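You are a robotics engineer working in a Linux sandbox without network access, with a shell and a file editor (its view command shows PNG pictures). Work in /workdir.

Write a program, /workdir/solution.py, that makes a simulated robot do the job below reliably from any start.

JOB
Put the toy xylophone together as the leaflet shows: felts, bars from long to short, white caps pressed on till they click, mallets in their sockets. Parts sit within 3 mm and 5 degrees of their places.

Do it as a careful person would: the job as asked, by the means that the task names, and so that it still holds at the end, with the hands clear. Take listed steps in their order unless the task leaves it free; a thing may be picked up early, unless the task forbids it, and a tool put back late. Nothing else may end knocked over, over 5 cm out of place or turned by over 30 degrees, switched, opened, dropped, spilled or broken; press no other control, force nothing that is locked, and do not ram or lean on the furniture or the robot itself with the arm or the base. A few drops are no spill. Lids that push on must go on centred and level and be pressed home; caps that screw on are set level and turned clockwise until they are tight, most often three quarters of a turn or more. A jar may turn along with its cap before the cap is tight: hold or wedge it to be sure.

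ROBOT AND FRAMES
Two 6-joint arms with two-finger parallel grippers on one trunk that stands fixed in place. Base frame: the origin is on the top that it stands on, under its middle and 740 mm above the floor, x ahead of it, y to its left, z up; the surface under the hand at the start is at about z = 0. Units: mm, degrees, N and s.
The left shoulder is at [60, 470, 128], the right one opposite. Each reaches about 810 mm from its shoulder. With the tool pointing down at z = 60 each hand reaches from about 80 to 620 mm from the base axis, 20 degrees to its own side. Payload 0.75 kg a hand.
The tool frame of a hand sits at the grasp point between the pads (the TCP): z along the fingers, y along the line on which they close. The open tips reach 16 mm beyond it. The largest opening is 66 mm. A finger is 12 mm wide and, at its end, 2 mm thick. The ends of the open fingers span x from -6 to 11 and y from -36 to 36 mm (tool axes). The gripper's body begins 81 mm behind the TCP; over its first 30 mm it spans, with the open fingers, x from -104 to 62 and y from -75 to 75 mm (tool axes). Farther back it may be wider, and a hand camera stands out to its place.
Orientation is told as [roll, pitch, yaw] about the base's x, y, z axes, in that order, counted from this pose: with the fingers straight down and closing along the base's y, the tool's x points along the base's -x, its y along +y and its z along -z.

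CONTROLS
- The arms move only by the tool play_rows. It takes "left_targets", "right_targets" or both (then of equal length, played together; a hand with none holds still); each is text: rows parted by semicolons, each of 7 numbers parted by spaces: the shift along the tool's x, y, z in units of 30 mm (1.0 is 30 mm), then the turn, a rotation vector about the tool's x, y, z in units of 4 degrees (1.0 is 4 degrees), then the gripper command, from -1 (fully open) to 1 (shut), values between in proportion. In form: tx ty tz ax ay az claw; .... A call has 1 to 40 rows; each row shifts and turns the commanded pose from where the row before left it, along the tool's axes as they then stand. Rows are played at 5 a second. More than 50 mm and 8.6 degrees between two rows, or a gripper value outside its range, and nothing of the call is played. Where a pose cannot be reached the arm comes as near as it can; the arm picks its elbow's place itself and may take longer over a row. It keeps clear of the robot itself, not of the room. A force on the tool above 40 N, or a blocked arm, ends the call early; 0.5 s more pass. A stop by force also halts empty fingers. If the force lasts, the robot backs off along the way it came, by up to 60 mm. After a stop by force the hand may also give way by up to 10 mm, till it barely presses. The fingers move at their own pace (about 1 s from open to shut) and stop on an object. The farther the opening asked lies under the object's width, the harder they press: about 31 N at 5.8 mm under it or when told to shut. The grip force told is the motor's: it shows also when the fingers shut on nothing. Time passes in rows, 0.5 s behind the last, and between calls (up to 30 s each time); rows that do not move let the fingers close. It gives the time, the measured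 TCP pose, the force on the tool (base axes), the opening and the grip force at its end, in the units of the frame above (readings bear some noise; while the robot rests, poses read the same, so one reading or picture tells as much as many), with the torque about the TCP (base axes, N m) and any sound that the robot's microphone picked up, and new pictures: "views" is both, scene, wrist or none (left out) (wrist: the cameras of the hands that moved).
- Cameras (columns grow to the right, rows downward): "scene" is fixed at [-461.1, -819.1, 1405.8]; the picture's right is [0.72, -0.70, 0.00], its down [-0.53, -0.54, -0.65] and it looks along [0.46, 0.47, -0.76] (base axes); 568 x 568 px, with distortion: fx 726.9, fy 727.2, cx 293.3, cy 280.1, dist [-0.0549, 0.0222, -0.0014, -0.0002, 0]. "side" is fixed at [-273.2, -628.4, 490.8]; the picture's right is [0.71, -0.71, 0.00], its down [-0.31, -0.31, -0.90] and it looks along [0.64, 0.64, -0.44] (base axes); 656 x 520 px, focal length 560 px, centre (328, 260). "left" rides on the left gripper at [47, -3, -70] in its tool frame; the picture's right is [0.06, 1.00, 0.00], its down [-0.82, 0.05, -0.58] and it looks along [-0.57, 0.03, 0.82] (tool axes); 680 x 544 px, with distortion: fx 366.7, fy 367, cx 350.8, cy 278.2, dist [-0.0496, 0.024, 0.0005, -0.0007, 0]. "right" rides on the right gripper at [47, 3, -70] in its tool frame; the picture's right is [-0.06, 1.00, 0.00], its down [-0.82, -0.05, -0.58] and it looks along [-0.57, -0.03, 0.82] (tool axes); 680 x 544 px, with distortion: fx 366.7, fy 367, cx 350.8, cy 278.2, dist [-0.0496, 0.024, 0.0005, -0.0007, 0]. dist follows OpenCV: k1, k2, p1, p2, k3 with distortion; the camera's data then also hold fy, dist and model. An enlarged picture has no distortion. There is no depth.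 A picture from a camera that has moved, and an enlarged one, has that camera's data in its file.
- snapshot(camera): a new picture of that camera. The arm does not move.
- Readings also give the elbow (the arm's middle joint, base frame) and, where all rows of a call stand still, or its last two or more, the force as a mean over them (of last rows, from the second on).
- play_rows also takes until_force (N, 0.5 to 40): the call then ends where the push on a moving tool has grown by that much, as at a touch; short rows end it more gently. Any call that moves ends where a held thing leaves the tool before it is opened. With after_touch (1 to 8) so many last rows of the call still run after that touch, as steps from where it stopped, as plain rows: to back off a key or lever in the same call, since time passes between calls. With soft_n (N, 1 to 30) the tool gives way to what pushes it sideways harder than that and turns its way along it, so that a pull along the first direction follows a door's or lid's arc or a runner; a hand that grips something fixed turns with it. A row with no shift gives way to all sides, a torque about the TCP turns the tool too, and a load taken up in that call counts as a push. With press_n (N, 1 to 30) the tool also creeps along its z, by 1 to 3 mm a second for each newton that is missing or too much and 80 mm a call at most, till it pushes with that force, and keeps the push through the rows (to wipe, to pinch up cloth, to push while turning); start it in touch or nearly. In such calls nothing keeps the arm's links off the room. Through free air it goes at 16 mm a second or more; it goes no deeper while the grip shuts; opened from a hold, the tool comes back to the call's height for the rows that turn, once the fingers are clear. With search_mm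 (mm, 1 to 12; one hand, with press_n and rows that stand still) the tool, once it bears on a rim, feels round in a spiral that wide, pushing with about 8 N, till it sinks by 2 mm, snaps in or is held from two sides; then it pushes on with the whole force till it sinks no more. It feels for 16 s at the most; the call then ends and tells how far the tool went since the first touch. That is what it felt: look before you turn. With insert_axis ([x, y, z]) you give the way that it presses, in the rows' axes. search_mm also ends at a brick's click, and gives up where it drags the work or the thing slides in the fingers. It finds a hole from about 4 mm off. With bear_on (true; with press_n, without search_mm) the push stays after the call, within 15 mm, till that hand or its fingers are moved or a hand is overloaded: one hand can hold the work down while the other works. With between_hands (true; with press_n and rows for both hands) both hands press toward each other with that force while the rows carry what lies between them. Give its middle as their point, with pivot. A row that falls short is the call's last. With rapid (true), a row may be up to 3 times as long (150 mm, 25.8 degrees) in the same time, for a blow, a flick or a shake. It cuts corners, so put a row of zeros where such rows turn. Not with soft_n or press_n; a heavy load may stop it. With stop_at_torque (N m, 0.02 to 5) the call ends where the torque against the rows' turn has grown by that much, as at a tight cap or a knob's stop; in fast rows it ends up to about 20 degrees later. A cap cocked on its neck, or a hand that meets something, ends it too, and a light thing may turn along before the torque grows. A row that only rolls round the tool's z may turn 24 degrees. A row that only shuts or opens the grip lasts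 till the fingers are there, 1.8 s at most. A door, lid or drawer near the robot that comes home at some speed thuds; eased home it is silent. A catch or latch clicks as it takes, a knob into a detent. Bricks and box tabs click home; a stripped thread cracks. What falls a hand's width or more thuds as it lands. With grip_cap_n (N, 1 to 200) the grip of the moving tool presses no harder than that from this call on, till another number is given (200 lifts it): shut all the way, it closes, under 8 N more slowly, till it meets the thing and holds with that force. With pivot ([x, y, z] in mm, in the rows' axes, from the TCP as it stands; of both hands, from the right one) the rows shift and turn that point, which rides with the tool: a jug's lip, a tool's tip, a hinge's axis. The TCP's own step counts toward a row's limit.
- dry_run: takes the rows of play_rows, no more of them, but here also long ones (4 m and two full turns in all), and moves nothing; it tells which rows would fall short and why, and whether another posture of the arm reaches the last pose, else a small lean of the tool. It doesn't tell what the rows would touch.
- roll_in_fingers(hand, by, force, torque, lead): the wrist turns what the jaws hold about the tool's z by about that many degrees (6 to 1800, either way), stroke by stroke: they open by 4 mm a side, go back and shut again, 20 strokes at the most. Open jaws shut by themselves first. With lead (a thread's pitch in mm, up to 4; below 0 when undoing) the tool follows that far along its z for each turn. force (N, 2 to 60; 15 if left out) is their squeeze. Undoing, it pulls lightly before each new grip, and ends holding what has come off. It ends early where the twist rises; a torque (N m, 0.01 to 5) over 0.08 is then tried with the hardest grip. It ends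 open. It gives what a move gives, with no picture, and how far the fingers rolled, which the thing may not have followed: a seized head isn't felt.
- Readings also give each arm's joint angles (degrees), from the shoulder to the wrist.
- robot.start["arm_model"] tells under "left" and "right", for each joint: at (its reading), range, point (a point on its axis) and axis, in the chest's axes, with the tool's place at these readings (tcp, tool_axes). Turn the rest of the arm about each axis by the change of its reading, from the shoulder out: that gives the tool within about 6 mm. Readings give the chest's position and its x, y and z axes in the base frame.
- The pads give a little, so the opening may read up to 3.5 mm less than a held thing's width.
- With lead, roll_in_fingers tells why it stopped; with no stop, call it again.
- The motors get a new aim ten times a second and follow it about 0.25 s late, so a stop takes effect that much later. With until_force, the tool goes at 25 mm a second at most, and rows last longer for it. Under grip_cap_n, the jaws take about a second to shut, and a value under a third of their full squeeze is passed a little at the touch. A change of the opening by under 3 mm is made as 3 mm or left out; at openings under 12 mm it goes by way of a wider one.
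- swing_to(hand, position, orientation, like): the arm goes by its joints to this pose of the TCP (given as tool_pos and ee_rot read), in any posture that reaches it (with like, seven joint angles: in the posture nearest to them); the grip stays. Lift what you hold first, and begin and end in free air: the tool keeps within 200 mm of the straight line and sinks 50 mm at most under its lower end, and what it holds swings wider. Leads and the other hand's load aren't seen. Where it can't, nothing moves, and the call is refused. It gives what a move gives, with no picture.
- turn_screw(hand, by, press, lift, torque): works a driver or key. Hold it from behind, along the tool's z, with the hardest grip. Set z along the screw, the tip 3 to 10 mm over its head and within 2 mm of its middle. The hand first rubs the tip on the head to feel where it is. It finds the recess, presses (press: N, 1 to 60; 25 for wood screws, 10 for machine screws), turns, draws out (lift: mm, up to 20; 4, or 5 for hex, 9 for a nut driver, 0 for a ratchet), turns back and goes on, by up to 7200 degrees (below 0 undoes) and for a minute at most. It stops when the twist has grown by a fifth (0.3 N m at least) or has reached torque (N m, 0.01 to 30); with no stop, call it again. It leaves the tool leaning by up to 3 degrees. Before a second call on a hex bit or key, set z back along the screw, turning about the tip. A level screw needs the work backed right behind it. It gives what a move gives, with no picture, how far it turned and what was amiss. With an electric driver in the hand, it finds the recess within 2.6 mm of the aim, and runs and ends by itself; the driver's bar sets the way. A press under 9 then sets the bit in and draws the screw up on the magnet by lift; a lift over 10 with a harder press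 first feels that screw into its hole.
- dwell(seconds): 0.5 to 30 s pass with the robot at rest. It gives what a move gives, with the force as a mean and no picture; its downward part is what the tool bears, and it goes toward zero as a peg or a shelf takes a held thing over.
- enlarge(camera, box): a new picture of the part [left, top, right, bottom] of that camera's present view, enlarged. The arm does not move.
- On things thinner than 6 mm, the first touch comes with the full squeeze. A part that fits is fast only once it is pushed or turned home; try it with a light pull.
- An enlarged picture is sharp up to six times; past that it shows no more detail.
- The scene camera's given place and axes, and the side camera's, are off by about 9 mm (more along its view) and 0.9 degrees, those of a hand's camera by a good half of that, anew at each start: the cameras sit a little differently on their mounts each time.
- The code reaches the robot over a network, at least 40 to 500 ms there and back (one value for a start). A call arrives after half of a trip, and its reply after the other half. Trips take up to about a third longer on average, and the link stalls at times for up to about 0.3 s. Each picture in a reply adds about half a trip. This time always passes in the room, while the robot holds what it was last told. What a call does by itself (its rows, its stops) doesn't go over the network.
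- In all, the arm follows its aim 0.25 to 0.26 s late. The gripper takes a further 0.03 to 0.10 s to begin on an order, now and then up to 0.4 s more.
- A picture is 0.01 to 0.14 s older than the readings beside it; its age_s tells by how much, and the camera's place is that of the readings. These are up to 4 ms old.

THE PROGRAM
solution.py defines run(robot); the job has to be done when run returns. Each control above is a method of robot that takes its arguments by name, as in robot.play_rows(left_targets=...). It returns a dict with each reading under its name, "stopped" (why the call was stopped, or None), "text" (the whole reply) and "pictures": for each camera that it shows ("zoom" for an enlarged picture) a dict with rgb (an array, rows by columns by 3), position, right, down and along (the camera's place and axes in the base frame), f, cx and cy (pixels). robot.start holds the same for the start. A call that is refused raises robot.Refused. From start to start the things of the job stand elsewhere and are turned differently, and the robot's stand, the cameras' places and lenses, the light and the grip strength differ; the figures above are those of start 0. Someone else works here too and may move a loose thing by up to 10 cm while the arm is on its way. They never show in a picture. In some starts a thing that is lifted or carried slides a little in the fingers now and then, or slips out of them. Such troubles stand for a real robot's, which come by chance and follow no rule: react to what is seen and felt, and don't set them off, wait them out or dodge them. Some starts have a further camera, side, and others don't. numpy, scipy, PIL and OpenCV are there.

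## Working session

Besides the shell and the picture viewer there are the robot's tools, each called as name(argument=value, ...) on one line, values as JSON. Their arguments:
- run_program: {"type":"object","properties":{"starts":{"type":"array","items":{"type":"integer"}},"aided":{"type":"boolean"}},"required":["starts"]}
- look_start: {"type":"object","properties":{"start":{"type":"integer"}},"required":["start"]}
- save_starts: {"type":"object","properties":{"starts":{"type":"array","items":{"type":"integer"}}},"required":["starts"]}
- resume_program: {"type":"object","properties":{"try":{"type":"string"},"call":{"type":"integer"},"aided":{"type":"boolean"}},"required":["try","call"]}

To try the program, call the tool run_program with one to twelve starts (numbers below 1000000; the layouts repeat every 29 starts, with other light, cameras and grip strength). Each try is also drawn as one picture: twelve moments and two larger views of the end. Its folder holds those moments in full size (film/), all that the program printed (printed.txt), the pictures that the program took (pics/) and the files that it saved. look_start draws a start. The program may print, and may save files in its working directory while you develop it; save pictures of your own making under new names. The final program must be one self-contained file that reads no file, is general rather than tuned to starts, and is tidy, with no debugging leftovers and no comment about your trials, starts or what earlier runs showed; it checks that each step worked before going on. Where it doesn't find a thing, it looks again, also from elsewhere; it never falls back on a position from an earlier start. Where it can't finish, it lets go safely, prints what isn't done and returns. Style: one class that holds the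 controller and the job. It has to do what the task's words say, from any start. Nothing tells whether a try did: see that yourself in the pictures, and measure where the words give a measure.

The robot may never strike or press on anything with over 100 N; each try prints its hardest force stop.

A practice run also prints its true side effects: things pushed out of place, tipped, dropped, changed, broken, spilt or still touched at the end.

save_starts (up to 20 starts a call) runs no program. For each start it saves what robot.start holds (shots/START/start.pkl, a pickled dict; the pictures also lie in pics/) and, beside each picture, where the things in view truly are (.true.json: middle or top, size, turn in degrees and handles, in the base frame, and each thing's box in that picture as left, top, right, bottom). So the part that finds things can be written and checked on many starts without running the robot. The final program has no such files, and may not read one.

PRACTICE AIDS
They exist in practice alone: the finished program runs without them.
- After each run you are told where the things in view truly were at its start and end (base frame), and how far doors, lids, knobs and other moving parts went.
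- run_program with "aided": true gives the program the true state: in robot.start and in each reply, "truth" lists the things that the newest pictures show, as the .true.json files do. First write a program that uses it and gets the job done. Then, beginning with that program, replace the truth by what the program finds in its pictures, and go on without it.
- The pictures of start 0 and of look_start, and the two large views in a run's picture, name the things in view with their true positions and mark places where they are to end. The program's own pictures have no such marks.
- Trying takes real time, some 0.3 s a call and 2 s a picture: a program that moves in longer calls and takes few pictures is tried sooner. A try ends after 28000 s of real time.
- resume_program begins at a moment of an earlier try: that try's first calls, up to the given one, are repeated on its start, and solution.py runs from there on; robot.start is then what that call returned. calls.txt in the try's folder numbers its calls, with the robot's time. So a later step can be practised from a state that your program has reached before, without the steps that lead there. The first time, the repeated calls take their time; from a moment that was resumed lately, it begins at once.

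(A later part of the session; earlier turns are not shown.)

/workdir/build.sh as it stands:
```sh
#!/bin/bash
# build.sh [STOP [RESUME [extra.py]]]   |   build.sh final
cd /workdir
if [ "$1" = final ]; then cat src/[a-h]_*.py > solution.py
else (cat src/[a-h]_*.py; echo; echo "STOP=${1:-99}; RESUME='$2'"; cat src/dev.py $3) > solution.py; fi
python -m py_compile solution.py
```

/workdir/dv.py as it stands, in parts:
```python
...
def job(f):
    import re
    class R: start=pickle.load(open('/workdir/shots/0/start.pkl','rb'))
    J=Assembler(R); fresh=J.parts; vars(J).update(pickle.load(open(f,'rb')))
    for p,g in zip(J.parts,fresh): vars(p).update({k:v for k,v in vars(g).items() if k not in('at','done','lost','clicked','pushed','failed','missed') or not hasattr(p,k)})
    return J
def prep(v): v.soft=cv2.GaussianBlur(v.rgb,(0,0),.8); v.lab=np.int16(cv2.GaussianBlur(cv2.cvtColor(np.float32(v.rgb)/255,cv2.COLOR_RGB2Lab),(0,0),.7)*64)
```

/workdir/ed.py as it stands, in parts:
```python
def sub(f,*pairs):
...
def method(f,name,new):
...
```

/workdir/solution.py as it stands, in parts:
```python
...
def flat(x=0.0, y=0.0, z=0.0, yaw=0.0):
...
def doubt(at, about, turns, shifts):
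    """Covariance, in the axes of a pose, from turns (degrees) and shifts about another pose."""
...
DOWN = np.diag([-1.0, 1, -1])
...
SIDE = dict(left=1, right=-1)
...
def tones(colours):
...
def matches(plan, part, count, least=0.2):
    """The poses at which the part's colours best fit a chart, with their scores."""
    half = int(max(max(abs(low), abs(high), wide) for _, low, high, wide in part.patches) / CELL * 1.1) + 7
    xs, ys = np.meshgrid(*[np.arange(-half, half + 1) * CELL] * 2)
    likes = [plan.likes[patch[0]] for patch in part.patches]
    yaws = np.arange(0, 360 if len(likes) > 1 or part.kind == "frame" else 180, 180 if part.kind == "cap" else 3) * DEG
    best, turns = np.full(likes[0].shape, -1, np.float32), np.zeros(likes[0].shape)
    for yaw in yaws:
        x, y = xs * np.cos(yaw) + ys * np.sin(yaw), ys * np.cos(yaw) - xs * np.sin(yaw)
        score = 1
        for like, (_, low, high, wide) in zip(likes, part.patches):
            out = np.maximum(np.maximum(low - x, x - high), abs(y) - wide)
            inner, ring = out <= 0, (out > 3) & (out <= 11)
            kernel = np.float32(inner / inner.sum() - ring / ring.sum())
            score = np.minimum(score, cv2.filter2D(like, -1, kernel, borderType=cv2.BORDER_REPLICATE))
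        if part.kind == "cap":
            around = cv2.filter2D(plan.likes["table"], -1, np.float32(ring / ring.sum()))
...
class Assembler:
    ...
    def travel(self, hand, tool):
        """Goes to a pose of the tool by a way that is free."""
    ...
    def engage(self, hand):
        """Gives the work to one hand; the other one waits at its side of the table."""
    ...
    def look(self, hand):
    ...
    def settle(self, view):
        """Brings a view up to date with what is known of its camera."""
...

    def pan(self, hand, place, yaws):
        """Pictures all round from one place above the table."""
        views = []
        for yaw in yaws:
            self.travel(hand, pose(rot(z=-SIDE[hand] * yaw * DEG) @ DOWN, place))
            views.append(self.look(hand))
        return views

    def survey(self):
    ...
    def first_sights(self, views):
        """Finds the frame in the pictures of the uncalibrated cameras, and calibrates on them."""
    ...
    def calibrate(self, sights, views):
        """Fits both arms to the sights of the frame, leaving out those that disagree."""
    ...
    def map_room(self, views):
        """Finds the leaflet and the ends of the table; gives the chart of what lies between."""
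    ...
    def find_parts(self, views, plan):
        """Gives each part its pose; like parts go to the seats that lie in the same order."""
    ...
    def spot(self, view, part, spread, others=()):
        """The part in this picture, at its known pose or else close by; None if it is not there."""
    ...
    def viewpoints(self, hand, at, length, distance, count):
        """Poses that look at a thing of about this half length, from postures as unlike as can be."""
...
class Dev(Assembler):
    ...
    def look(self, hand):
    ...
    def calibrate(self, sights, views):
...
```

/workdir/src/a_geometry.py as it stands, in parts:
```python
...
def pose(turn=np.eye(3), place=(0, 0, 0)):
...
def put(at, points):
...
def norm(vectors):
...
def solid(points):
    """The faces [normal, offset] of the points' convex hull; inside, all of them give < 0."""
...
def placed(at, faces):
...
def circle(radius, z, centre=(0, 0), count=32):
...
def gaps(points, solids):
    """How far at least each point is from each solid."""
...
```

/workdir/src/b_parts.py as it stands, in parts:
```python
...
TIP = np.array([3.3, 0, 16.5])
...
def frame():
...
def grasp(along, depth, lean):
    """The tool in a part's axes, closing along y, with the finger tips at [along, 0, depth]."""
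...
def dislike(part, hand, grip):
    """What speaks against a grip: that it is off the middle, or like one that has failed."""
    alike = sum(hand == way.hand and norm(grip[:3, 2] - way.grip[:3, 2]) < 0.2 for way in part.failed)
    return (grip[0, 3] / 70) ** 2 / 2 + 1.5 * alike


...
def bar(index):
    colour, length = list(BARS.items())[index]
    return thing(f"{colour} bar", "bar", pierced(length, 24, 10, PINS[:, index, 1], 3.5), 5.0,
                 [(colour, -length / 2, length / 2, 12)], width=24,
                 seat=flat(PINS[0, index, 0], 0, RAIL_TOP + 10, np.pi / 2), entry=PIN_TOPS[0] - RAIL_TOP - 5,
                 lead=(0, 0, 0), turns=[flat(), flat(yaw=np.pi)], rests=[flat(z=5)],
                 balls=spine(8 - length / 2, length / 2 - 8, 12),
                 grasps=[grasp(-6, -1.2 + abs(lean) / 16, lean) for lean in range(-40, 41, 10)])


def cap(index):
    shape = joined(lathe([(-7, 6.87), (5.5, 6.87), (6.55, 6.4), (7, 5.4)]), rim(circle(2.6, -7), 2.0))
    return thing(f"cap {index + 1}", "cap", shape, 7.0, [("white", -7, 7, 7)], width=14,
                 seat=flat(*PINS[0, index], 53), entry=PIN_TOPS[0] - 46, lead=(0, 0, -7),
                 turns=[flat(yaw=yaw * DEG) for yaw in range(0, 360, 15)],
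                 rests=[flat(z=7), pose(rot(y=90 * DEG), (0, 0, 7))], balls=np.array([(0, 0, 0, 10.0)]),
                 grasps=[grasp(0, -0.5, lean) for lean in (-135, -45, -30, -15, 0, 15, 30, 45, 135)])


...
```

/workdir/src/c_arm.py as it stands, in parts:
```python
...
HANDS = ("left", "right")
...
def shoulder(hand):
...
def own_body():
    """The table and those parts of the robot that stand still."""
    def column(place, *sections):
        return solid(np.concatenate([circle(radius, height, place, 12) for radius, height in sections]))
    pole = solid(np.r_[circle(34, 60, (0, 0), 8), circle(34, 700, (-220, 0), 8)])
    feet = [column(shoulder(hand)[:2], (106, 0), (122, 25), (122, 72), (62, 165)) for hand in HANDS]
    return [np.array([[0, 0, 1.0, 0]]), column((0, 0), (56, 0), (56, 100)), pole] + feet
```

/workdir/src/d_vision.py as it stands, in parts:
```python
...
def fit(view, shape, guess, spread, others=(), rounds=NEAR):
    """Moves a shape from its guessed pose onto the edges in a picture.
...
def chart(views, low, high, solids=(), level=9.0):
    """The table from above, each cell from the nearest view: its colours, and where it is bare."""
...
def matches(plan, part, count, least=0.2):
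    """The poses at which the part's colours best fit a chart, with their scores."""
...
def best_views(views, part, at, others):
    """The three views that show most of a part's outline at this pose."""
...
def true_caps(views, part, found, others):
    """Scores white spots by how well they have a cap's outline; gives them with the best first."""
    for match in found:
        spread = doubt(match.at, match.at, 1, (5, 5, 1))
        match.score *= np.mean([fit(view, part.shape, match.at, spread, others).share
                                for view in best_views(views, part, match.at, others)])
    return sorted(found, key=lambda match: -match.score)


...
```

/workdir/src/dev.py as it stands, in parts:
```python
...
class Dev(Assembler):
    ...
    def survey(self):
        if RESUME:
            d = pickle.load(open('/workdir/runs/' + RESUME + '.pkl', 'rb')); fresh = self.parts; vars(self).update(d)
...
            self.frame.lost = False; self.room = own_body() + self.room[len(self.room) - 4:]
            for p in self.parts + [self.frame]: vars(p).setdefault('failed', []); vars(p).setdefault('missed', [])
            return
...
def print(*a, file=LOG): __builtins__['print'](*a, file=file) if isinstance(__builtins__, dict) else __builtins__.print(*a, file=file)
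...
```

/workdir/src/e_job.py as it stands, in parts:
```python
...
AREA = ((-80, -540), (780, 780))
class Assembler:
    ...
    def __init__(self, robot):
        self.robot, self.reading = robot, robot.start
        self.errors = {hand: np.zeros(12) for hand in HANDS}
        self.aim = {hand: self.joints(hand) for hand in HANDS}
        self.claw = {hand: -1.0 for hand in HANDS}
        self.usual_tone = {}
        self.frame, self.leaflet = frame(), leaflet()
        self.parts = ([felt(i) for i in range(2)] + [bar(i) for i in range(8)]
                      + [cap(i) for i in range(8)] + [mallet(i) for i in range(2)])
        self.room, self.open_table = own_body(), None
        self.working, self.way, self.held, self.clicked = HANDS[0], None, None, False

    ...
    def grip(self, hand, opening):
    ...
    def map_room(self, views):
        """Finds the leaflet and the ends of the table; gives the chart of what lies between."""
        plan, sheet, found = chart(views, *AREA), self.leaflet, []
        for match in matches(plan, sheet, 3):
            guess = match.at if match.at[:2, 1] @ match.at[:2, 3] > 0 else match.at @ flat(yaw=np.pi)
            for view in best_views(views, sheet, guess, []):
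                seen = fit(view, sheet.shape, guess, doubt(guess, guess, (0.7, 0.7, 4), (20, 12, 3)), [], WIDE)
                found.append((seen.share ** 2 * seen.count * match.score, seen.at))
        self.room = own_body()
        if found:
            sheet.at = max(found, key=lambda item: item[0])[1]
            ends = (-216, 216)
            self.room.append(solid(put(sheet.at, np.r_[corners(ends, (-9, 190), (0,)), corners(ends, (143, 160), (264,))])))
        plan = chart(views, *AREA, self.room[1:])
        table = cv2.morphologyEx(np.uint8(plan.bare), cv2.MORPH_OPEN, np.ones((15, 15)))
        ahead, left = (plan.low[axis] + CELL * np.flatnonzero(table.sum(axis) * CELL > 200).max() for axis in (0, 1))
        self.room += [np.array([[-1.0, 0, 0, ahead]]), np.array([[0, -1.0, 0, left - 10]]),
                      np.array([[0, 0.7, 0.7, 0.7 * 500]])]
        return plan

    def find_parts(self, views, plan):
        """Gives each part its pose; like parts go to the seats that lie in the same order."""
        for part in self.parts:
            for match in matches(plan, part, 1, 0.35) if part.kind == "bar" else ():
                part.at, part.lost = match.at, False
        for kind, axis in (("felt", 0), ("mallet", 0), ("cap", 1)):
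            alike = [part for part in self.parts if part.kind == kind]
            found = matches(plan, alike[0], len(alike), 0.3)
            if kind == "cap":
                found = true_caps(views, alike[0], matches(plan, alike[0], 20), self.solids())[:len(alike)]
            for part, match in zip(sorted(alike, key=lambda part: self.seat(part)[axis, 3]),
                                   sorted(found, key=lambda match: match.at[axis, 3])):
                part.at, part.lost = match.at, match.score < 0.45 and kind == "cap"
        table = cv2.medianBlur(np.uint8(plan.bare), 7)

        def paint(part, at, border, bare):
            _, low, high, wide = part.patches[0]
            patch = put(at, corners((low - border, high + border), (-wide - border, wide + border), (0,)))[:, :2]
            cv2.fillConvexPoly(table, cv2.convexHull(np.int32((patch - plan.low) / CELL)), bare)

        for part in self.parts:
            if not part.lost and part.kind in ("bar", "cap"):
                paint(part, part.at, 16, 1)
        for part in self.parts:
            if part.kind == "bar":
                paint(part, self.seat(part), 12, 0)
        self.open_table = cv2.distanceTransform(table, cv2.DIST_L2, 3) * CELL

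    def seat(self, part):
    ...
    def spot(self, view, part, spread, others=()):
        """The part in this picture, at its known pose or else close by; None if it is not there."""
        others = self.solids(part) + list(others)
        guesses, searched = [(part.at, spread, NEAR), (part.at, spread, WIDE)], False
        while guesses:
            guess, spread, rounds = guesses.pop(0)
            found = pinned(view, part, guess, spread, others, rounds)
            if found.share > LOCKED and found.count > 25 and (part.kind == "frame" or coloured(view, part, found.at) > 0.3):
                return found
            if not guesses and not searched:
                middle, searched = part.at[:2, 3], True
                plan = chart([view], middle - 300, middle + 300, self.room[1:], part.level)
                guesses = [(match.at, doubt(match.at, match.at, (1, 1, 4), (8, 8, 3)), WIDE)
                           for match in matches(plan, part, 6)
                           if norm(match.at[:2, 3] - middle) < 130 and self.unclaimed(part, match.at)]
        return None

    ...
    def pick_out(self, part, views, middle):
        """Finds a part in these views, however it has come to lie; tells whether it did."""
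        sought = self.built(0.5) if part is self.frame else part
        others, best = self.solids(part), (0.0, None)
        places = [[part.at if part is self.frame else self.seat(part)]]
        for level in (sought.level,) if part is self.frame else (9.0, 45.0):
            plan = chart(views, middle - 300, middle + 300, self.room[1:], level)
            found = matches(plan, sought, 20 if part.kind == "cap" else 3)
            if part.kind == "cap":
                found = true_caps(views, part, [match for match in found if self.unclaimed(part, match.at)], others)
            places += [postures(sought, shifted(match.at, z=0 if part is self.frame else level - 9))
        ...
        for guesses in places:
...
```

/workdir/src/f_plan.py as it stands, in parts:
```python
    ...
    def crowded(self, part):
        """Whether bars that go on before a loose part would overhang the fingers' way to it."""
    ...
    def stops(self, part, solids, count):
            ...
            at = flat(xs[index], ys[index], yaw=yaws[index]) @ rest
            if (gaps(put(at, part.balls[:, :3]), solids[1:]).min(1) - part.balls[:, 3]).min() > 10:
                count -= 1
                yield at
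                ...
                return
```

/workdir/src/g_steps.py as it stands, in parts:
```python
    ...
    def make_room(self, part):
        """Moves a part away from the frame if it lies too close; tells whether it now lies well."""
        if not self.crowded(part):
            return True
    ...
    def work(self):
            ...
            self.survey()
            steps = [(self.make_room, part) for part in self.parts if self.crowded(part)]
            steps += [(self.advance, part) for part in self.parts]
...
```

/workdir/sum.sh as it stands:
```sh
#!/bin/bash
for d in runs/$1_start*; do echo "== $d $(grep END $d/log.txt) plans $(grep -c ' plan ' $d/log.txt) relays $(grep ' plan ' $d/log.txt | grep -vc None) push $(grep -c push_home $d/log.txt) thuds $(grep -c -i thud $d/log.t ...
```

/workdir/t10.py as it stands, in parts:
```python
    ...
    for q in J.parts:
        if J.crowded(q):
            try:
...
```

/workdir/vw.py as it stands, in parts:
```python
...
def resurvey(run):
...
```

```bash
cd /workdir && cat > m4.py <<'E'
from ed import *
method('c_','own_body','''def column(place, *sections):
    return solid(np.concatenate([circle(radius, height, place, 12) for radius, height in sections]))


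def own_body():
    """Those parts of the robot that stand still."""
    pole = solid(np.r_[circle(34, 60, (0, 0), 8), circle(34, 700, (-220, 0), 8)])
    return [column((0, 0), (56, 0), (56, 100)), pole] + [column(shoulder(hand)[:2], (62, 0), (62, 165)) for hand in HANDS]


def bounds():
    """The table top, and the room round the shoulders that the robot keeps its hands out of."""
    skirts = [column(shoulder(hand)[:2], (106, 0), (110, 35), (116, 72), (62, 140)) for hand in HANDS]
    return [np.array([[0, 0, 1.0, 0]])] + skirts
''')
sub('e_','self.room, self.open_table = own_body(), None','self.screens, self.room, self.open_table = own_body(), bounds() + own_body(), None',
'        self.room = own_body()\n','        self.screens = own_body()\n','self.room.append(solid(','self.screens.append(solid(','plan = chart(views, *AREA, self.room[1:])','plan = chart(views, *AREA, self.screens)',
'''        self.room += [np.array([[-1.0, 0, 0, ahead]]), np.array([[0, -1.0, 0, left - 10]]),
                      np.array([[0, 0.7, 0.7, 0.7 * 500]])]
''','''        walls = np.array([[[-1, 0, 0, ahead]], [[0, -1, 0, left - 10]], [[0, 0.7, 0.7, 0.7 * 500]]])
        self.room = bounds() + self.screens + list(walls)
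''','middle + 300, self.room[1:], part.level)','middle + 300, self.screens, part.level)','middle + 300, self.room[1:], level)','middle + 300, self.screens, level)')
sub('b_','grasps=[grasp(-6, -1.2 + abs(lean) / 16, lean) for lean in range(-40, 41, 10)])','grasps=[grasp(along, -1.2 + abs(lean) / 16, lean) for along in (-6, -36, 24)\n                         for lean in range(-50, 51, 10)])',
'for lean in (-135, -45, -30, -15, 0, 15, 30, 45, 135)','for lean in (*range(-60, 61, 15), -135, 135)',
'''    """What speaks against a grip: that it is off the middle, or like one that has failed."""
    alike = sum(hand == way.hand and norm(grip[:3, 2] - way.grip[:3, 2]) < 0.2 for way in part.failed)
    return (grip[0, 3] / 70) ** 2 / 2 + 1.5 * alike
''','''    """What speaks against a grip: it is off the middle, aslant on a cap, or like one that has failed."""
    alike = sum(hand == way.hand and norm(grip[:3, 2] - way.grip[:3, 2]) < 0.2 for way in part.failed)
    aside = put(grip, TIP)[0] / (90 if part.kind == "felt" else 30)
    return aside ** 2 + 3 * (part.kind == "cap") * grip[0, 2] ** 2 + 1.5 * alike
''')
method('f_','crowded','''    def crowded(self, part, at):
        """Whether bars that go on before a part would overhang the fingers' way to it at this pose."""
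        before = [other for other in takewhile(lambda one: one is not part, self.parts) if other.kind == "bar"]
        solids = [placed(self.seat(other), faces) for other in before for faces in other.shape.solids]
        return bool(solids) and gaps(np.array([(*at[:2, 3], 40)]), solids).min() < part.width / 2 + 20
''')
sub('f_','''.min() > 10:
                count -= 1''','''.min() > 10 and not self.crowded(part, at):
                count -= 1''')
sub('g_','if not self.crowded(part):','if not self.crowded(part, part.at):','for part in self.parts if self.crowded(part)]','for part in self.parts if not part.lost and self.crowded(part, part.at)]')
sub('dev','self.frame.lost = False; self.room = own_body() + self.room[len(self.room) - 4:]','self.frame.lost = False; self.screens = own_body() + [self.room[-4]]; self.room = bounds() + own_body() + self.room[-4:]')
s=open('t10.py').read().replace('if J.crowded(q):','if not q.lost and J.crowded(q,q.at):'); open('t10.py','w').write(s)
s=open('dv.py').read().replace("    return J\n","    J.screens=own_body()+[J.room[-4]]; J.room=bounds()+own_body()+J.room[-4:]; return J\n"); open('dv.py','w').write(s)
E
python m4.py; export OMP_NUM_THREADS=1 OPENBLAS_NUM_THREADS=1; (python t10.py 024_start{2,11} 24 > o1.txt 2>&1 &  python t10.py 024_start{12,14,26} 16 > o2.txt 2>&1; wait); cat o1.txt o2.txt
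```

```text
024_start2 walls 656.0 570.0 lost [] 13s
    fL6 fL6 bR12>L4 bL3 bR6 bL4 bL5 bR6 bL18>R5 bR3 cL2 cL2 cL2 cL2 cL4 cL4 cL6 cL8 mR8 mR9 12s
024_start11 walls 728.0 620.0 lost [('cap 6', array([706., 326.])), ('cap 7', array([666., 290.]))] 12s
    fL6 fL9 bR9>L1 bL3 bR14>L3 bL4 bL4 bR5 bL6 bR4 cL2 cL2 cL2 cL5 cL2 cL9 cL9 cL5 mR8 mR8 6s
24 walls 676.0 584.0 lost [('cap 3', array([526., 360.])), ('cap 4', array([558., 322.]))] 11s
    fR6 fR9 bR11>L2 bL4 bR11 bL4 bL4 bR5 bL11 bR3 cL2 cL9 cL2 cL3 cL3 cL4 cL5 cL7 mR8 mR8 6s
024_start12 walls 686.0 618.0 lost [('cap 8', array([ 310., -540.]))] 13s
    fL7 fL10 bL4 bL3 bR12>L3 bL4 bL4 bR5 bL10 bR3 cL2 cL2 cL2 cL2 cL7 cL3 cL4 cFAIL mR8 mR8 6s
024_start14 walls 680.0 574.0 lost [('cap 2', array([658., 362.]))] 12s
    room:cR8[368.  74.]>[135.  45.] fL6 fL8 bR12>L1 bL3 bR8 bL10 bL4 bR4 bR7 bR3 cL2 cL8 cL3 cL2 cL3 cL4 cL5 cR3 mR8 mR8 7s
024_start26 walls 724.0 622.0 lost [] 12s
    fR10 fL7 bR1 bL6 bR3 bL4 bL4 bR14>L4 bL3 bR13>L4 cR4 cL5 cL4 cL3 cL2 cL2 cL2 cL2 mR21>L9 mR11 7s
16 walls 684.0 714.0 lost [('cap 1', array([484., 524.])), ('cap 8', array([ 290., -408.]))] 12s
    room:cL3[428. 306.]>[176.   3.] room:cL3[416. 142.]>[204.  -4.] fL6 fL6 bL2 bL3 bR13>L4 bL6 bL3 bL7 bL3 bR5 cL2 cL4 cL2 cL4 cL2 cL3 cL2 cR3 mR8 mR8 7s
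```

```bash
cd /workdir && python - <<'E'
from ed import *
sub('e_','matches(plan, alike[0], 20), self.solids())','matches(plan, alike[0], 20), self.screens + self.solids())','others, best = self.solids(part), (0.0, None)','others, best = self.screens + self.solids(part), (0.0, None)')
sub('d_','''        match.score *= np.mean([fit(view, part.shape, match.at, spread, others).share
                                for view in best_views(views, part, match.at, others)])''','''        shares = [fit(view, part.shape, match.at, spread, others).share for view in best_views(views, part, match.at, others)]
        match.score *= np.mean(sorted(shares)[-2:])''')
E
cat > t21.py <<'E'
from vw import *
for run in sys.argv[1:]:
    J,V=resurvey(run); plan=chart(V,*AREA,J.screens); p=J.parts[10]; others=J.screens+J.solids(*J.parts[10:18])
    print(run,' '.join('(%d,%d) %.2f'%(*m.at[:2,3],m.score) for m in true_caps(V,p,matches(plan,p,20),others)[5:11]))
E
python t21.py 019_start1 019_start8 024_start{2,11,12,14,26}
```

```text
019_start1 (450,206) 0.70 (422,416) 0.68 (384,308) 0.66 (324,-534) 0.37 (496,-206) 0.23 (494,-254) 0.21
019_start8 (594,530) 0.71 (136,338) 0.70 (402,394) 0.70 (304,-448) 0.37 (544,-64) 0.25 (456,-490) 0.25
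024_start2 (504,366) 0.70 (440,348) 0.68 (466,260) 0.61 (430,-286) 0.32 (398,-288) 0.18 (402,102) 0.18
024_start11 (706,326) 0.55 (666,412) 0.53 (306,-536) 0.30 (666,290) 0.29 (466,4) 0.19 (468,-204) 0.17
024_start12 (462,292) 0.64 (484,404) 0.53 (310,-540) 0.40 (488,-282) 0.27 (646,272) 0.26 (484,-262) 0.24
024_start14 (458,324) 0.68 (498,300) 0.67 (658,362) 0.35 (440,-254) 0.27 (442,-324) 0.26 (432,106) 0.18
024_start26 (398,-38) 0.68 (470,362) 0.68 (518,442) 0.65 (492,-270) 0.28 (546,-162) 0.21 (490,-222) 0.20
```

```bash
cd /workdir && cat > m5.py <<'E'
from ed import *
method('e_','survey','''    def tour(self, hand, at, length, distance, count):
        """Pictures of one place from several sides."""
        views = []
        for tool in self.viewpoints(hand, at, length, distance, count):
            self.engage(hand)
            self.travel(hand, tool)
            views.append(self.look(hand))
        return views

    def survey(self):
        """Looks over the whole table, calibrates the arms and finds everything."""
        views = []
        for hand in HANDS:
            self.travel(hand, pose(DOWN, (290, 300 * SIDE[hand], 330)))
        for hand in HANDS:
            own = self.pan(hand, (290, 300 * SIDE[hand], 330))
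            self.usual_tone[hand] = np.median([tones(view.soft[:150:3, ::3].reshape(-1, 3)) for view in own], (0, 1))
            views += [self.settle(view) for view in own]
        sights = self.first_sights(views)
        self.map_room(views)
        self.working, close = HANDS[1], []
        for hand in HANDS:
            for view in self.tour(hand, self.frame.at, 110, 160, 7):
                found = self.spot(view, self.frame, doubt(self.frame.at, view.eye, 1.0, 6))
                sights += [(view, found)] * bool(found)
                close.append(view)
            self.calibrate(sights, views + close)
            views += self.tour(hand, flat(600, 390 * SIDE[hand]), 30, 230, 3)
        self.frame.lost = False
        self.find_parts(views + close, self.map_room(views))
''')
sub('e_','def pan(self, hand, place, yaws):','def pan(self, hand, place):','for yaw in yaws:\n            self.travel','for yaw in range(-100, 201, 50):\n            self.travel',
'''                views = []
                for tool in self.viewpoints(hand, flat(*middle), 30, 230, 3 if index else 4):
                    self.engage(hand)
                    self.travel(hand, tool)
                    views.append(self.look(hand))
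''','''                views = self.tour(hand, flat(*middle), 30, 230, 3 if index else 4)
''')
E
python m5.py && ./build.sh && python -m pyflakes solution.py 2>&1 | head -5
```

```text
python3.13: No module named pyflakes
```

run_program(starts=[1,2,14,21,24,26])

```text
start 1: the program ran to its end; ended at 132 s after 110 calls; force stops 0; side effects: none; picture: runs/026_start1/film.png
truly, at the start (base frame, mm): xylophone frame middle [343.0, 26.0, 28.0], turned -94.0 degrees; felt strip middle [459.0, 27.0, 13.0], turned -89.0 degrees; felt strip middle [507.0, 27.0, 13.0], turned -89.0 degrees; red xylophone bar middle [631.0, -299.0, 5.0], turned -47.0 degrees; orange xylophone bar middle [589.0, 480.0, 5.0], turned -117.0 degrees; yellow xylophone bar middle [159.0, -27.0, 5.0], turned -98.0 degrees; green xylophone bar middle [224.0, 313.0, 5.0], turned 160.0 degrees; teal xylophone bar middle [314.0, 483.0, 5.0], turned -39.0 degrees; blue xylophone bar middle [106.0, -258.0, 5.0], turned -119.0 degrees; purple xylophone bar middle [165.0, 112.0, 5.0], turned -172.0 degrees; pink xylophone bar middle [300.0, -326.0, 5.0], turned 86.0 degrees; wooden mallet middle [468.0, -241.0, 15.0], turned 180.0 degrees; wooden mallet middle [512.0, -241.0, 15.0], turned 0.0 degrees; pin cap middle [400.0, 480.0, 7.0], turned -128.0 degrees; pin cap middle [446.0, 202.0, 7.0], turned 172.0 degrees; pin cap middle [223.0, 187.0, 7.0], turned -65.0 degrees
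truly, at the end (base frame, mm): xylophone frame middle [343.0, 26.0, 28.0], turned -94.0 degrees; felt strip middle [459.0, 27.0, 13.0], turned -89.0 degrees; felt strip middle [507.0, 27.0, 13.0], turned -89.0 degrees; red xylophone bar middle [631.0, -299.0, 5.0], turned -47.0 degrees; orange xylophone bar middle [589.0, 480.0, 5.0], turned -117.0 degrees; yellow xylophone bar middle [159.0, -27.0, 5.0], turned -98.0 degrees; green xylophone bar middle [224.0, 313.0, 5.0], turned 160.0 degrees; teal xylophone bar middle [314.0, 483.0, 5.0], turned -39.0 degrees; blue xylophone bar middle [106.0, -258.0, 5.0], turned -119.0 degrees; purple xylophone bar middle [165.0, 112.0, 5.0], turned -172.0 degrees; pink xylophone bar middle [300.0, -326.0, 5.0], turned 86.0 degrees; wooden mallet middle [468.0, -241.0, 15.0], turned 180.0 degrees; wooden mallet middle [512.0, -241.0, 15.0], turned 0.0 degrees; pin cap middle [400.0, 480.0, 7.0], turned -128.0 degrees; pin cap middle [446.0, 202.0, 7.0], turned 172.0 degrees; pin cap middle [223.0, 187.0, 7.0], turned -65.0 degrees
done 0

start 2: the program ran to its end; ended at 155 s after 108 calls; force stops 0; side effects: none; picture: runs/026_start2/film.png
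truly, at the start (base frame, mm): xylophone frame middle [278.0, -22.0, 28.0], turned -88.0 degrees; felt strip middle [394.0, 26.0, 13.0], turned -85.0 degrees; felt strip middle [442.0, 31.0, 13.0], turned -85.0 degrees; red xylophone bar middle [276.0, -334.0, 5.0], turned -121.0 degrees; orange xylophone bar middle [285.0, 269.0, 5.0], turned 104.0 degrees; yellow xylophone bar middle [360.0, -353.0, 5.0], turned -88.0 degrees; green xylophone bar middle [49.0, 194.0, 5.0], turned -150.0 degrees; teal xylophone bar middle [382.0, 296.0, 5.0], turned -81.0 degrees; blue xylophone bar middle [109.0, 51.0, 5.0], turned -115.0 degrees; purple xylophone bar middle [100.0, 331.0, 5.0], turned 41.0 degrees; pink xylophone bar middle [130.0, -193.0, 5.0], turned 54.0 degrees; wooden mallet middle [412.0, -250.0, 15.0], turned 178.0 degrees; wooden mallet middle [457.0, -252.0, 15.0], turned -2.0 degrees; pin cap middle [303.0, 441.0, 7.0], turned 59.0 degrees; pin cap middle [222.0, 296.0, 7.0], turned 66.0 degrees; pin cap middle [200.0, 236.0, 7.0], turned -71.0 degrees
truly, at the end (base frame, mm): xylophone frame middle [278.0, -22.0, 28.0], turned -88.0 degrees; felt strip middle [394.0, 26.0, 13.0], turned -85.0 degrees; felt strip middle [442.0, 31.0, 13.0], turned -85.0 degrees; red xylophone bar middle [276.0, -334.0, 5.0], turned -121.0 degrees; orange xylophone bar middle [285.0, 269.0, 5.0], turned 104.0 degrees; yellow xylophone bar middle [360.0, -353.0, 5.0], turned -88.0 degrees; green xylophone bar middle [49.0, 194.0, 5.0], turned -150.0 degrees; teal xylophone bar middle [382.0, 296.0, 5.0], turned -81.0 degrees; blue xylophone bar middle [109.0, 51.0, 5.0], turned -115.0 degrees; purple xylophone bar middle [100.0, 331.0, 5.0], turned 41.0 degrees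; pink xylophone bar middle [130.0, -193.0, 5.0], turned 54.0 degrees; wooden mallet middle [412.0, -250.0, 15.0], turned 178.0 degrees; wooden mallet middle [457.0, -252.0, 15.0], turned -2.0 degrees; pin cap middle [303.0, 441.0, 7.0], turned 59.0 degrees; pin cap middle [222.0, 296.0, 7.0], turned 66.0 degrees; pin cap middle [200.0, 236.0, 7.0], turned -71.0 degrees
done 0

start 14: the program ran to its end; ended at 148 s after 106 calls; force stops 0; side effects: none; picture: runs/026_start14/film.png
truly, at the start (base frame, mm): xylophone frame middle [280.0, -12.0, 28.0], turned -90.0 degrees; felt strip middle [412.0, 10.0, 13.0], turned -87.0 degrees; felt strip middle [459.0, 12.0, 13.0], turned -87.0 degrees; red xylophone bar middle [269.0, -355.0, 5.0], turned -93.0 degrees; orange xylophone bar middle [319.0, 287.0, 5.0], turned -82.0 degrees; yellow xylophone bar middle [172.0, -337.0, 5.0], turned -88.0 degrees; green xylophone bar middle [27.0, 328.0, 5.0], turned 22.0 degrees; teal xylophone bar middle [278.0, 452.0, 5.0], turned -15.0 degrees; blue xylophone bar middle [52.0, -146.0, 5.0], turned -12.0 degrees; purple xylophone bar middle [166.0, 24.0, 5.0], turned -98.0 degrees; pink xylophone bar middle [332.0, -409.0, 5.0], turned -72.0 degrees; wooden mallet middle [420.0, -291.0, 15.0], turned -177.0 degrees; wooden mallet middle [465.0, -288.0, 15.0], turned 3.0 degrees; pin cap middle [457.0, 321.0, 7.0], turned -101.0 degrees; pin cap middle [391.0, 381.0, 7.0], turned -75.0 degrees; pin cap middle [257.0, 316.0, 7.0], turned 24.0 degrees
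truly, at the end (base frame, mm): xylophone frame middle [280.0, -12.0, 28.0], turned -90.0 degrees; felt strip middle [412.0, 10.0, 13.0], turned -87.0 degrees; felt strip middle [459.0, 12.0, 13.0], turned -87.0 degrees; red xylophone bar middle [269.0, -355.0, 5.0], turned -93.0 degrees; orange xylophone bar middle [319.0, 287.0, 5.0], turned -82.0 degrees; yellow xylophone bar middle [172.0, -337.0, 5.0], turned -88.0 degrees; green xylophone bar middle [27.0, 328.0, 5.0], turned 22.0 degrees; teal xylophone bar middle [278.0, 452.0, 5.0], turned -15.0 degrees; blue xylophone bar middle [52.0, -146.0, 5.0], turned -12.0 degrees; purple xylophone bar middle [166.0, 24.0, 5.0], turned -98.0 degrees; pink xylophone bar middle [332.0, -409.0, 5.0], turned -72.0 degrees; wooden mallet middle [420.0, -291.0, 15.0], turned -177.0 degrees; wooden mallet middle [465.0, -288.0, 15.0], turned 3.0 degrees; pin cap middle [457.0, 321.0, 7.0], turned -101.0 degrees; pin cap middle [391.0, 381.0, 7.0], turned -75.0 degrees; pin cap middle [257.0, 316.0, 7.0], turned 24.0 degrees
done 0

start 21: the program ran to its end; ended at 131 s after 110 calls; force stops 0; side effects: none; picture: runs/026_start21/film.png
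truly, at the start (base frame, mm): xylophone frame middle [294.0, 29.0, 28.0], turned -90.0 degrees; felt strip middle [430.0, 61.0, 13.0], turned -93.0 degrees; felt strip middle [478.0, 58.0, 13.0], turned -93.0 degrees; red xylophone bar middle [310.0, -251.0, 5.0], turned -89.0 degrees; orange xylophone bar middle [452.0, 519.0, 5.0], turned 10.0 degrees; yellow xylophone bar middle [87.0, 10.0, 5.0], turned -79.0 degrees; green xylophone bar middle [104.0, 275.0, 5.0], turned -93.0 degrees; teal xylophone bar middle [395.0, 325.0, 5.0], turned -127.0 degrees; blue xylophone bar middle [161.0, -256.0, 5.0], turned 105.0 degrees; purple xylophone bar middle [315.0, 377.0, 5.0], turned -89.0 degrees; pink xylophone bar middle [373.0, -265.0, 5.0], turned -92.0 degrees; wooden mallet middle [473.0, -242.0, 15.0], turned 148.0 degrees; wooden mallet middle [510.0, -266.0, 15.0], turned -32.0 degrees; pin cap middle [485.0, 285.0, 7.0], turned -10.0 degrees; pin cap middle [222.0, 228.0, 7.0], turned 139.0 degrees; pin cap middle [500.0, 359.0, 7.0], turned 159.0 degrees
truly, at the end (base frame, mm): xylophone frame middle [294.0, 29.0, 28.0], turned -90.0 degrees; felt strip middle [430.0, 61.0, 13.0], turned -93.0 degrees; felt strip middle [478.0, 58.0, 13.0], turned -93.0 degrees; red xylophone bar middle [310.0, -251.0, 5.0], turned -89.0 degrees; orange xylophone bar middle [452.0, 519.0, 5.0], turned 10.0 degrees; yellow xylophone bar middle [87.0, 10.0, 5.0], turned -79.0 degrees; green xylophone bar middle [104.0, 275.0, 5.0], turned -93.0 degrees; teal xylophone bar middle [395.0, 325.0, 5.0], turned -127.0 degrees; blue xylophone bar middle [161.0, -256.0, 5.0], turned 105.0 degrees; purple xylophone bar middle [315.0, 377.0, 5.0], turned -89.0 degrees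; pink xylophone bar middle [373.0, -265.0, 5.0], turned -92.0 degrees; wooden mallet middle [473.0, -242.0, 15.0], turned 148.0 degrees; wooden mallet middle [510.0, -266.0, 15.0], turned -32.0 degrees; pin cap middle [485.0, 285.0, 7.0], turned -10.0 degrees; pin cap middle [222.0, 228.0, 7.0], turned 139.0 degrees; pin cap middle [500.0, 359.0, 7.0], turned 159.0 degrees
done 0

start 24: the program ran to its end; ended at 155 s after 109 calls; force stops 0; side effects: none; picture: runs/026_start24/film.png
truly, at the start (base frame, mm): xylophone frame middle [281.0, -18.0, 28.0], turned -99.0 degrees; felt strip middle [418.0, -25.0, 13.0], turned -89.0 degrees; felt strip middle [466.0, -24.0, 13.0], turned -89.0 degrees; red xylophone bar middle [258.0, -337.0, 5.0], turned 85.0 degrees; orange xylophone bar middle [316.0, 321.0, 5.0], turned -91.0 degrees; yellow xylophone bar middle [335.0, -310.0, 5.0], turned -67.0 degrees; green xylophone bar middle [221.0, 276.0, 5.0], turned 126.0 degrees; teal xylophone bar middle [373.0, 309.0, 5.0], turned -86.0 degrees; blue xylophone bar middle [49.0, -126.0, 5.0], turned -131.0 degrees; purple xylophone bar middle [47.0, 199.0, 5.0], turned 142.0 degrees; pink xylophone bar middle [493.0, -435.0, 5.0], turned 23.0 degrees; wooden mallet middle [418.0, -291.0, 15.0], turned 180.0 degrees; wooden mallet middle [462.0, -291.0, 15.0], turned 0.0 degrees; pin cap middle [364.0, 426.0, 7.0], turned -66.0 degrees; pin cap middle [519.0, 263.0, 7.0], turned -170.0 degrees; pin cap middle [437.0, 316.0, 7.0], turned -143.0 degrees
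truly, at the end (base frame, mm): xylophone frame middle [281.0, -18.0, 28.0], turned -99.0 degrees; felt strip middle [418.0, -25.0, 13.0], turned -89.0 degrees; felt strip middle [466.0, -24.0, 13.0], turned -89.0 degrees; red xylophone bar middle [258.0, -337.0, 5.0], turned 85.0 degrees; orange xylophone bar middle [316.0, 321.0, 5.0], turned -91.0 degrees; yellow xylophone bar middle [335.0, -310.0, 5.0], turned -67.0 degrees; green xylophone bar middle [221.0, 276.0, 5.0], turned 126.0 degrees; teal xylophone bar middle [373.0, 309.0, 5.0], turned -86.0 degrees; blue xylophone bar middle [49.0, -126.0, 5.0], turned -131.0 degrees; purple xylophone bar middle [47.0, 199.0, 5.0], turned 142.0 degrees; pink xylophone bar middle [493.0, -435.0, 5.0], turned 23.0 degrees; wooden mallet middle [418.0, -291.0, 15.0], turned 180.0 degrees; wooden mallet middle [462.0, -291.0, 15.0], turned 0.0 degrees; pin cap middle [525.0, 357.0, 7.0], turned 123.0 degrees; pin cap middle [364.0, 426.0, 7.0], turned -66.0 degrees; pin cap middle [519.0, 263.0, 7.0], turned -170.0 degrees
done 0

start 26: the program ran to its end; ended at 133 s after 107 calls; force stops 0; side effects: none; picture: runs/026_start26/film.png
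truly, at the start (base frame, mm): xylophone frame middle [278.0, 54.0, 28.0], turned 84.0 degrees; felt strip middle [458.0, 22.0, 13.0], turned -93.0 degrees; felt strip middle [506.0, 20.0, 13.0], turned -93.0 degrees; red xylophone bar middle [104.0, -183.0, 5.0], turned -172.0 degrees; orange xylophone bar middle [350.0, 344.0, 5.0], turned -90.0 degrees; yellow xylophone bar middle [365.0, -274.0, 5.0], turned -66.0 degrees; green xylophone bar middle [173.0, 311.0, 5.0], turned -5.0 degrees; teal xylophone bar middle [420.0, 381.0, 5.0], turned 98.0 degrees; blue xylophone bar middle [204.0, -371.0, 5.0], turned 142.0 degrees; purple xylophone bar middle [275.0, 326.0, 5.0], turned -91.0 degrees; pink xylophone bar middle [413.0, -440.0, 5.0], turned 151.0 degrees; wooden mallet middle [466.0, -240.0, 15.0], turned -178.0 degrees; wooden mallet middle [511.0, -238.0, 15.0], turned 2.0 degrees; pin cap middle [475.0, 309.0, 7.0], turned 58.0 degrees; pin cap middle [476.0, 521.0, 7.0], turned 158.0 degrees; pin cap middle [532.0, 333.0, 7.0], turned -61.0 degrees
truly, at the end (base frame, mm): xylophone frame middle [278.0, 54.0, 28.0], turned 84.0 degrees; felt strip middle [458.0, 22.0, 13.0], turned -93.0 degrees; felt strip middle [506.0, 20.0, 13.0], turned -93.0 degrees; red xylophone bar middle [104.0, -183.0, 5.0], turned -172.0 degrees; orange xylophone bar middle [350.0, 344.0, 5.0], turned -90.0 degrees; yellow xylophone bar middle [365.0, -274.0, 5.0], turned -66.0 degrees; green xylophone bar middle [173.0, 311.0, 5.0], turned -5.0 degrees; teal xylophone bar middle [420.0, 381.0, 5.0], turned 98.0 degrees; blue xylophone bar middle [204.0, -371.0, 5.0], turned 142.0 degrees; purple xylophone bar middle [275.0, 326.0, 5.0], turned -91.0 degrees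; pink xylophone bar middle [413.0, -440.0, 5.0], turned 151.0 degrees; wooden mallet middle [466.0, -240.0, 15.0], turned -178.0 degrees; wooden mallet middle [511.0, -238.0, 15.0], turned 2.0 degrees; pin cap middle [475.0, 309.0, 7.0], turned 58.0 degrees; pin cap middle [476.0, 521.0, 7.0], turned 158.0 degrees; pin cap middle [532.0, 333.0, 7.0], turned -61.0 degrees
done 0
```

```bash
cd /workdir && ./sum.sh 026
```

```text
== runs/026_start1 END call 110 done 0 plans 0 relays 0 push 0 thuds 0
TypeError: can't multiply sequence by non-int of type 'numpy.bool'
== runs/026_start14 END call 106 done 0 plans 0 relays 0 push 0 thuds 0
TypeError: can't multiply sequence by non-int of type 'numpy.bool'
== runs/026_start2 END call 108 done 0 plans 0 relays 0 push 0 thuds 0
TypeError: can't multiply sequence by non-int of type 'numpy.bool'
== runs/026_start21 END call 110 done 0 plans 0 relays 0 push 0 thuds 0
TypeError: can't multiply sequence by non-int of type 'numpy.bool'
== runs/026_start24 END call 109 done 0 plans 0 relays 0 push 0 thuds 0
TypeError: can't multiply sequence by non-int of type 'numpy.bool'
== runs/026_start26 END call 107 done 0 plans 0 relays 0 push 0 thuds 0
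TypeError: can't multiply sequence by non-int of type 'numpy.bool'
```

```bash
cd /workdir && tail -15 runs/026_start1/log.txt && grep -n "LOST" src/dev.py && grep -n "lost" src/*.py && wc -l src/*.py
```

```text
calib 14 14 [348.2  27.5] -93.28 [ 0.5  0.2 -0.3 -0.2  0.1 -2.5 -0.1 -0.2 -0.2  0.1  6.4 -7.3] [ 1.4 -0.2 -0.3 -1.1 -2.3  0.7  0.3  0.5  0.4  4.8  2.5 -2.7]
calib 21 21 [349.6  28.2] -93.06 [ 0.7  0.2 -0.3 -0.2  0.1 -2.6 -0.1 -0.2 -0.2  0.1  6.4 -7.3] [ 0.9  0.4 -0.6 -1.  -2.4 -0.1  0.5  0.5  0.3  5.5  5.2 -4.7]
Traceback (most recent call last):
  File "solution.py", line 1539, in run
    try: job.work()
         ~~~~~~~~^^
  File "solution.py", line 1428, in work
    self.survey()
    ~~~~~~~~~~~^^
  File "solution.py", line 1535, in survey
    Assembler.survey(self); self.save('sur'); log('survey', [(p.name, 'LOST' * p.lost, None if p.at is None else p.at[:2, 3].round()) for p in self.parts], self.room[-3][0, 3], self.room[-2][0, 3])
                                                                      ~~~~~~~^~~~~~~~
TypeError: can't multiply sequence by non-int of type 'numpy.bool'

END call 110 done 0
93:        Assembler.survey(self); self.save('sur'); log('survey', [(p.name, 'LOST' * p.lost, None if p.at is None else p.at[:2, 3].round()) for p in self.parts], self.room[-3][0, 3], self.room[-2][0, 3])
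src/b_parts.py:48:                at=None, level=9.0, lost=True, clicked=False, pushed=False, done=False, failed=[], missed=[], **more)
src/dev.py:61:        finally: log('  check', part.name, not part.lost, part.clicked)
src/dev.py:89:            for p, f in zip(self.parts, fresh): vars(p).update({k: v for k, v in vars(f).items() if k not in ('at', 'done', 'lost', 'clicked', 'pushed', 'failed', 'missed')})
src/dev.py:90:            self.frame.lost = False; self.screens = own_body() + [self.room[-4]]; self.room = bounds() + own_body() + self.room[-4:]
src/dev.py:93:        Assembler.survey(self); self.save('sur'); log('survey', [(p.name, 'LOST' * p.lost, None if p.at is None else p.at[:2, 3].round()) for p in self.parts], self.room[-3][0, 3], self.room[-2][0, 3])
src/e_job.py:193:        self.frame.lost = False
src/e_job.py:245:                part.at, part.lost = match.at, False
src/e_job.py:253:                part.at, part.lost = match.at, match.score < 0.45 and kind == "cap"
src/e_job.py:262:            if not part.lost and part.kind in ("bar", "cap"):
src/e_job.py:284:        things = [part for part in self.parts if not part.lost and not part.done]
src/e_job.py:309:                  if other is not part and other.patches == part.patches and (other.done or not other.lost)]
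src/e_job.py:314:        """Looks for a lost part from all sides around its last place, then ever farther from there."""
src/e_job.py:347:            part.at, part.lost = best[1], False
src/f_plan.py:102:            part.lost = True
src/g_steps.py:10:            part.lost = True
src/g_steps.py:58:        self.frame.lost = seen is None
src/g_steps.py:65:        part.lost = True
src/g_steps.py:92:        self.held, part.lost = Item(hand=hand, part=part, at=shifted(inv(grip), off[0], 0, off[2])), True
src/g_steps.py:99:        self.held, part.at, part.lost = None, at, False
src/g_steps.py:183:            self.frame.lost = True
src/g_steps.py:240:                    if sought.lost:
src/g_steps.py:266:            steps = [(self.make_room, part) for part in self.parts if not part.lost and self.crowded(part, part.at)]
  165 src/a_geometry.py
  119 src/b_parts.py
  128 src/c_arm.py
  277 src/d_vision.py
  100 src/dev.py
  348 src/e_job.py
  126 src/f_plan.py
  273 src/g_steps.py
    4 src/h_run.py
 1540 total
```

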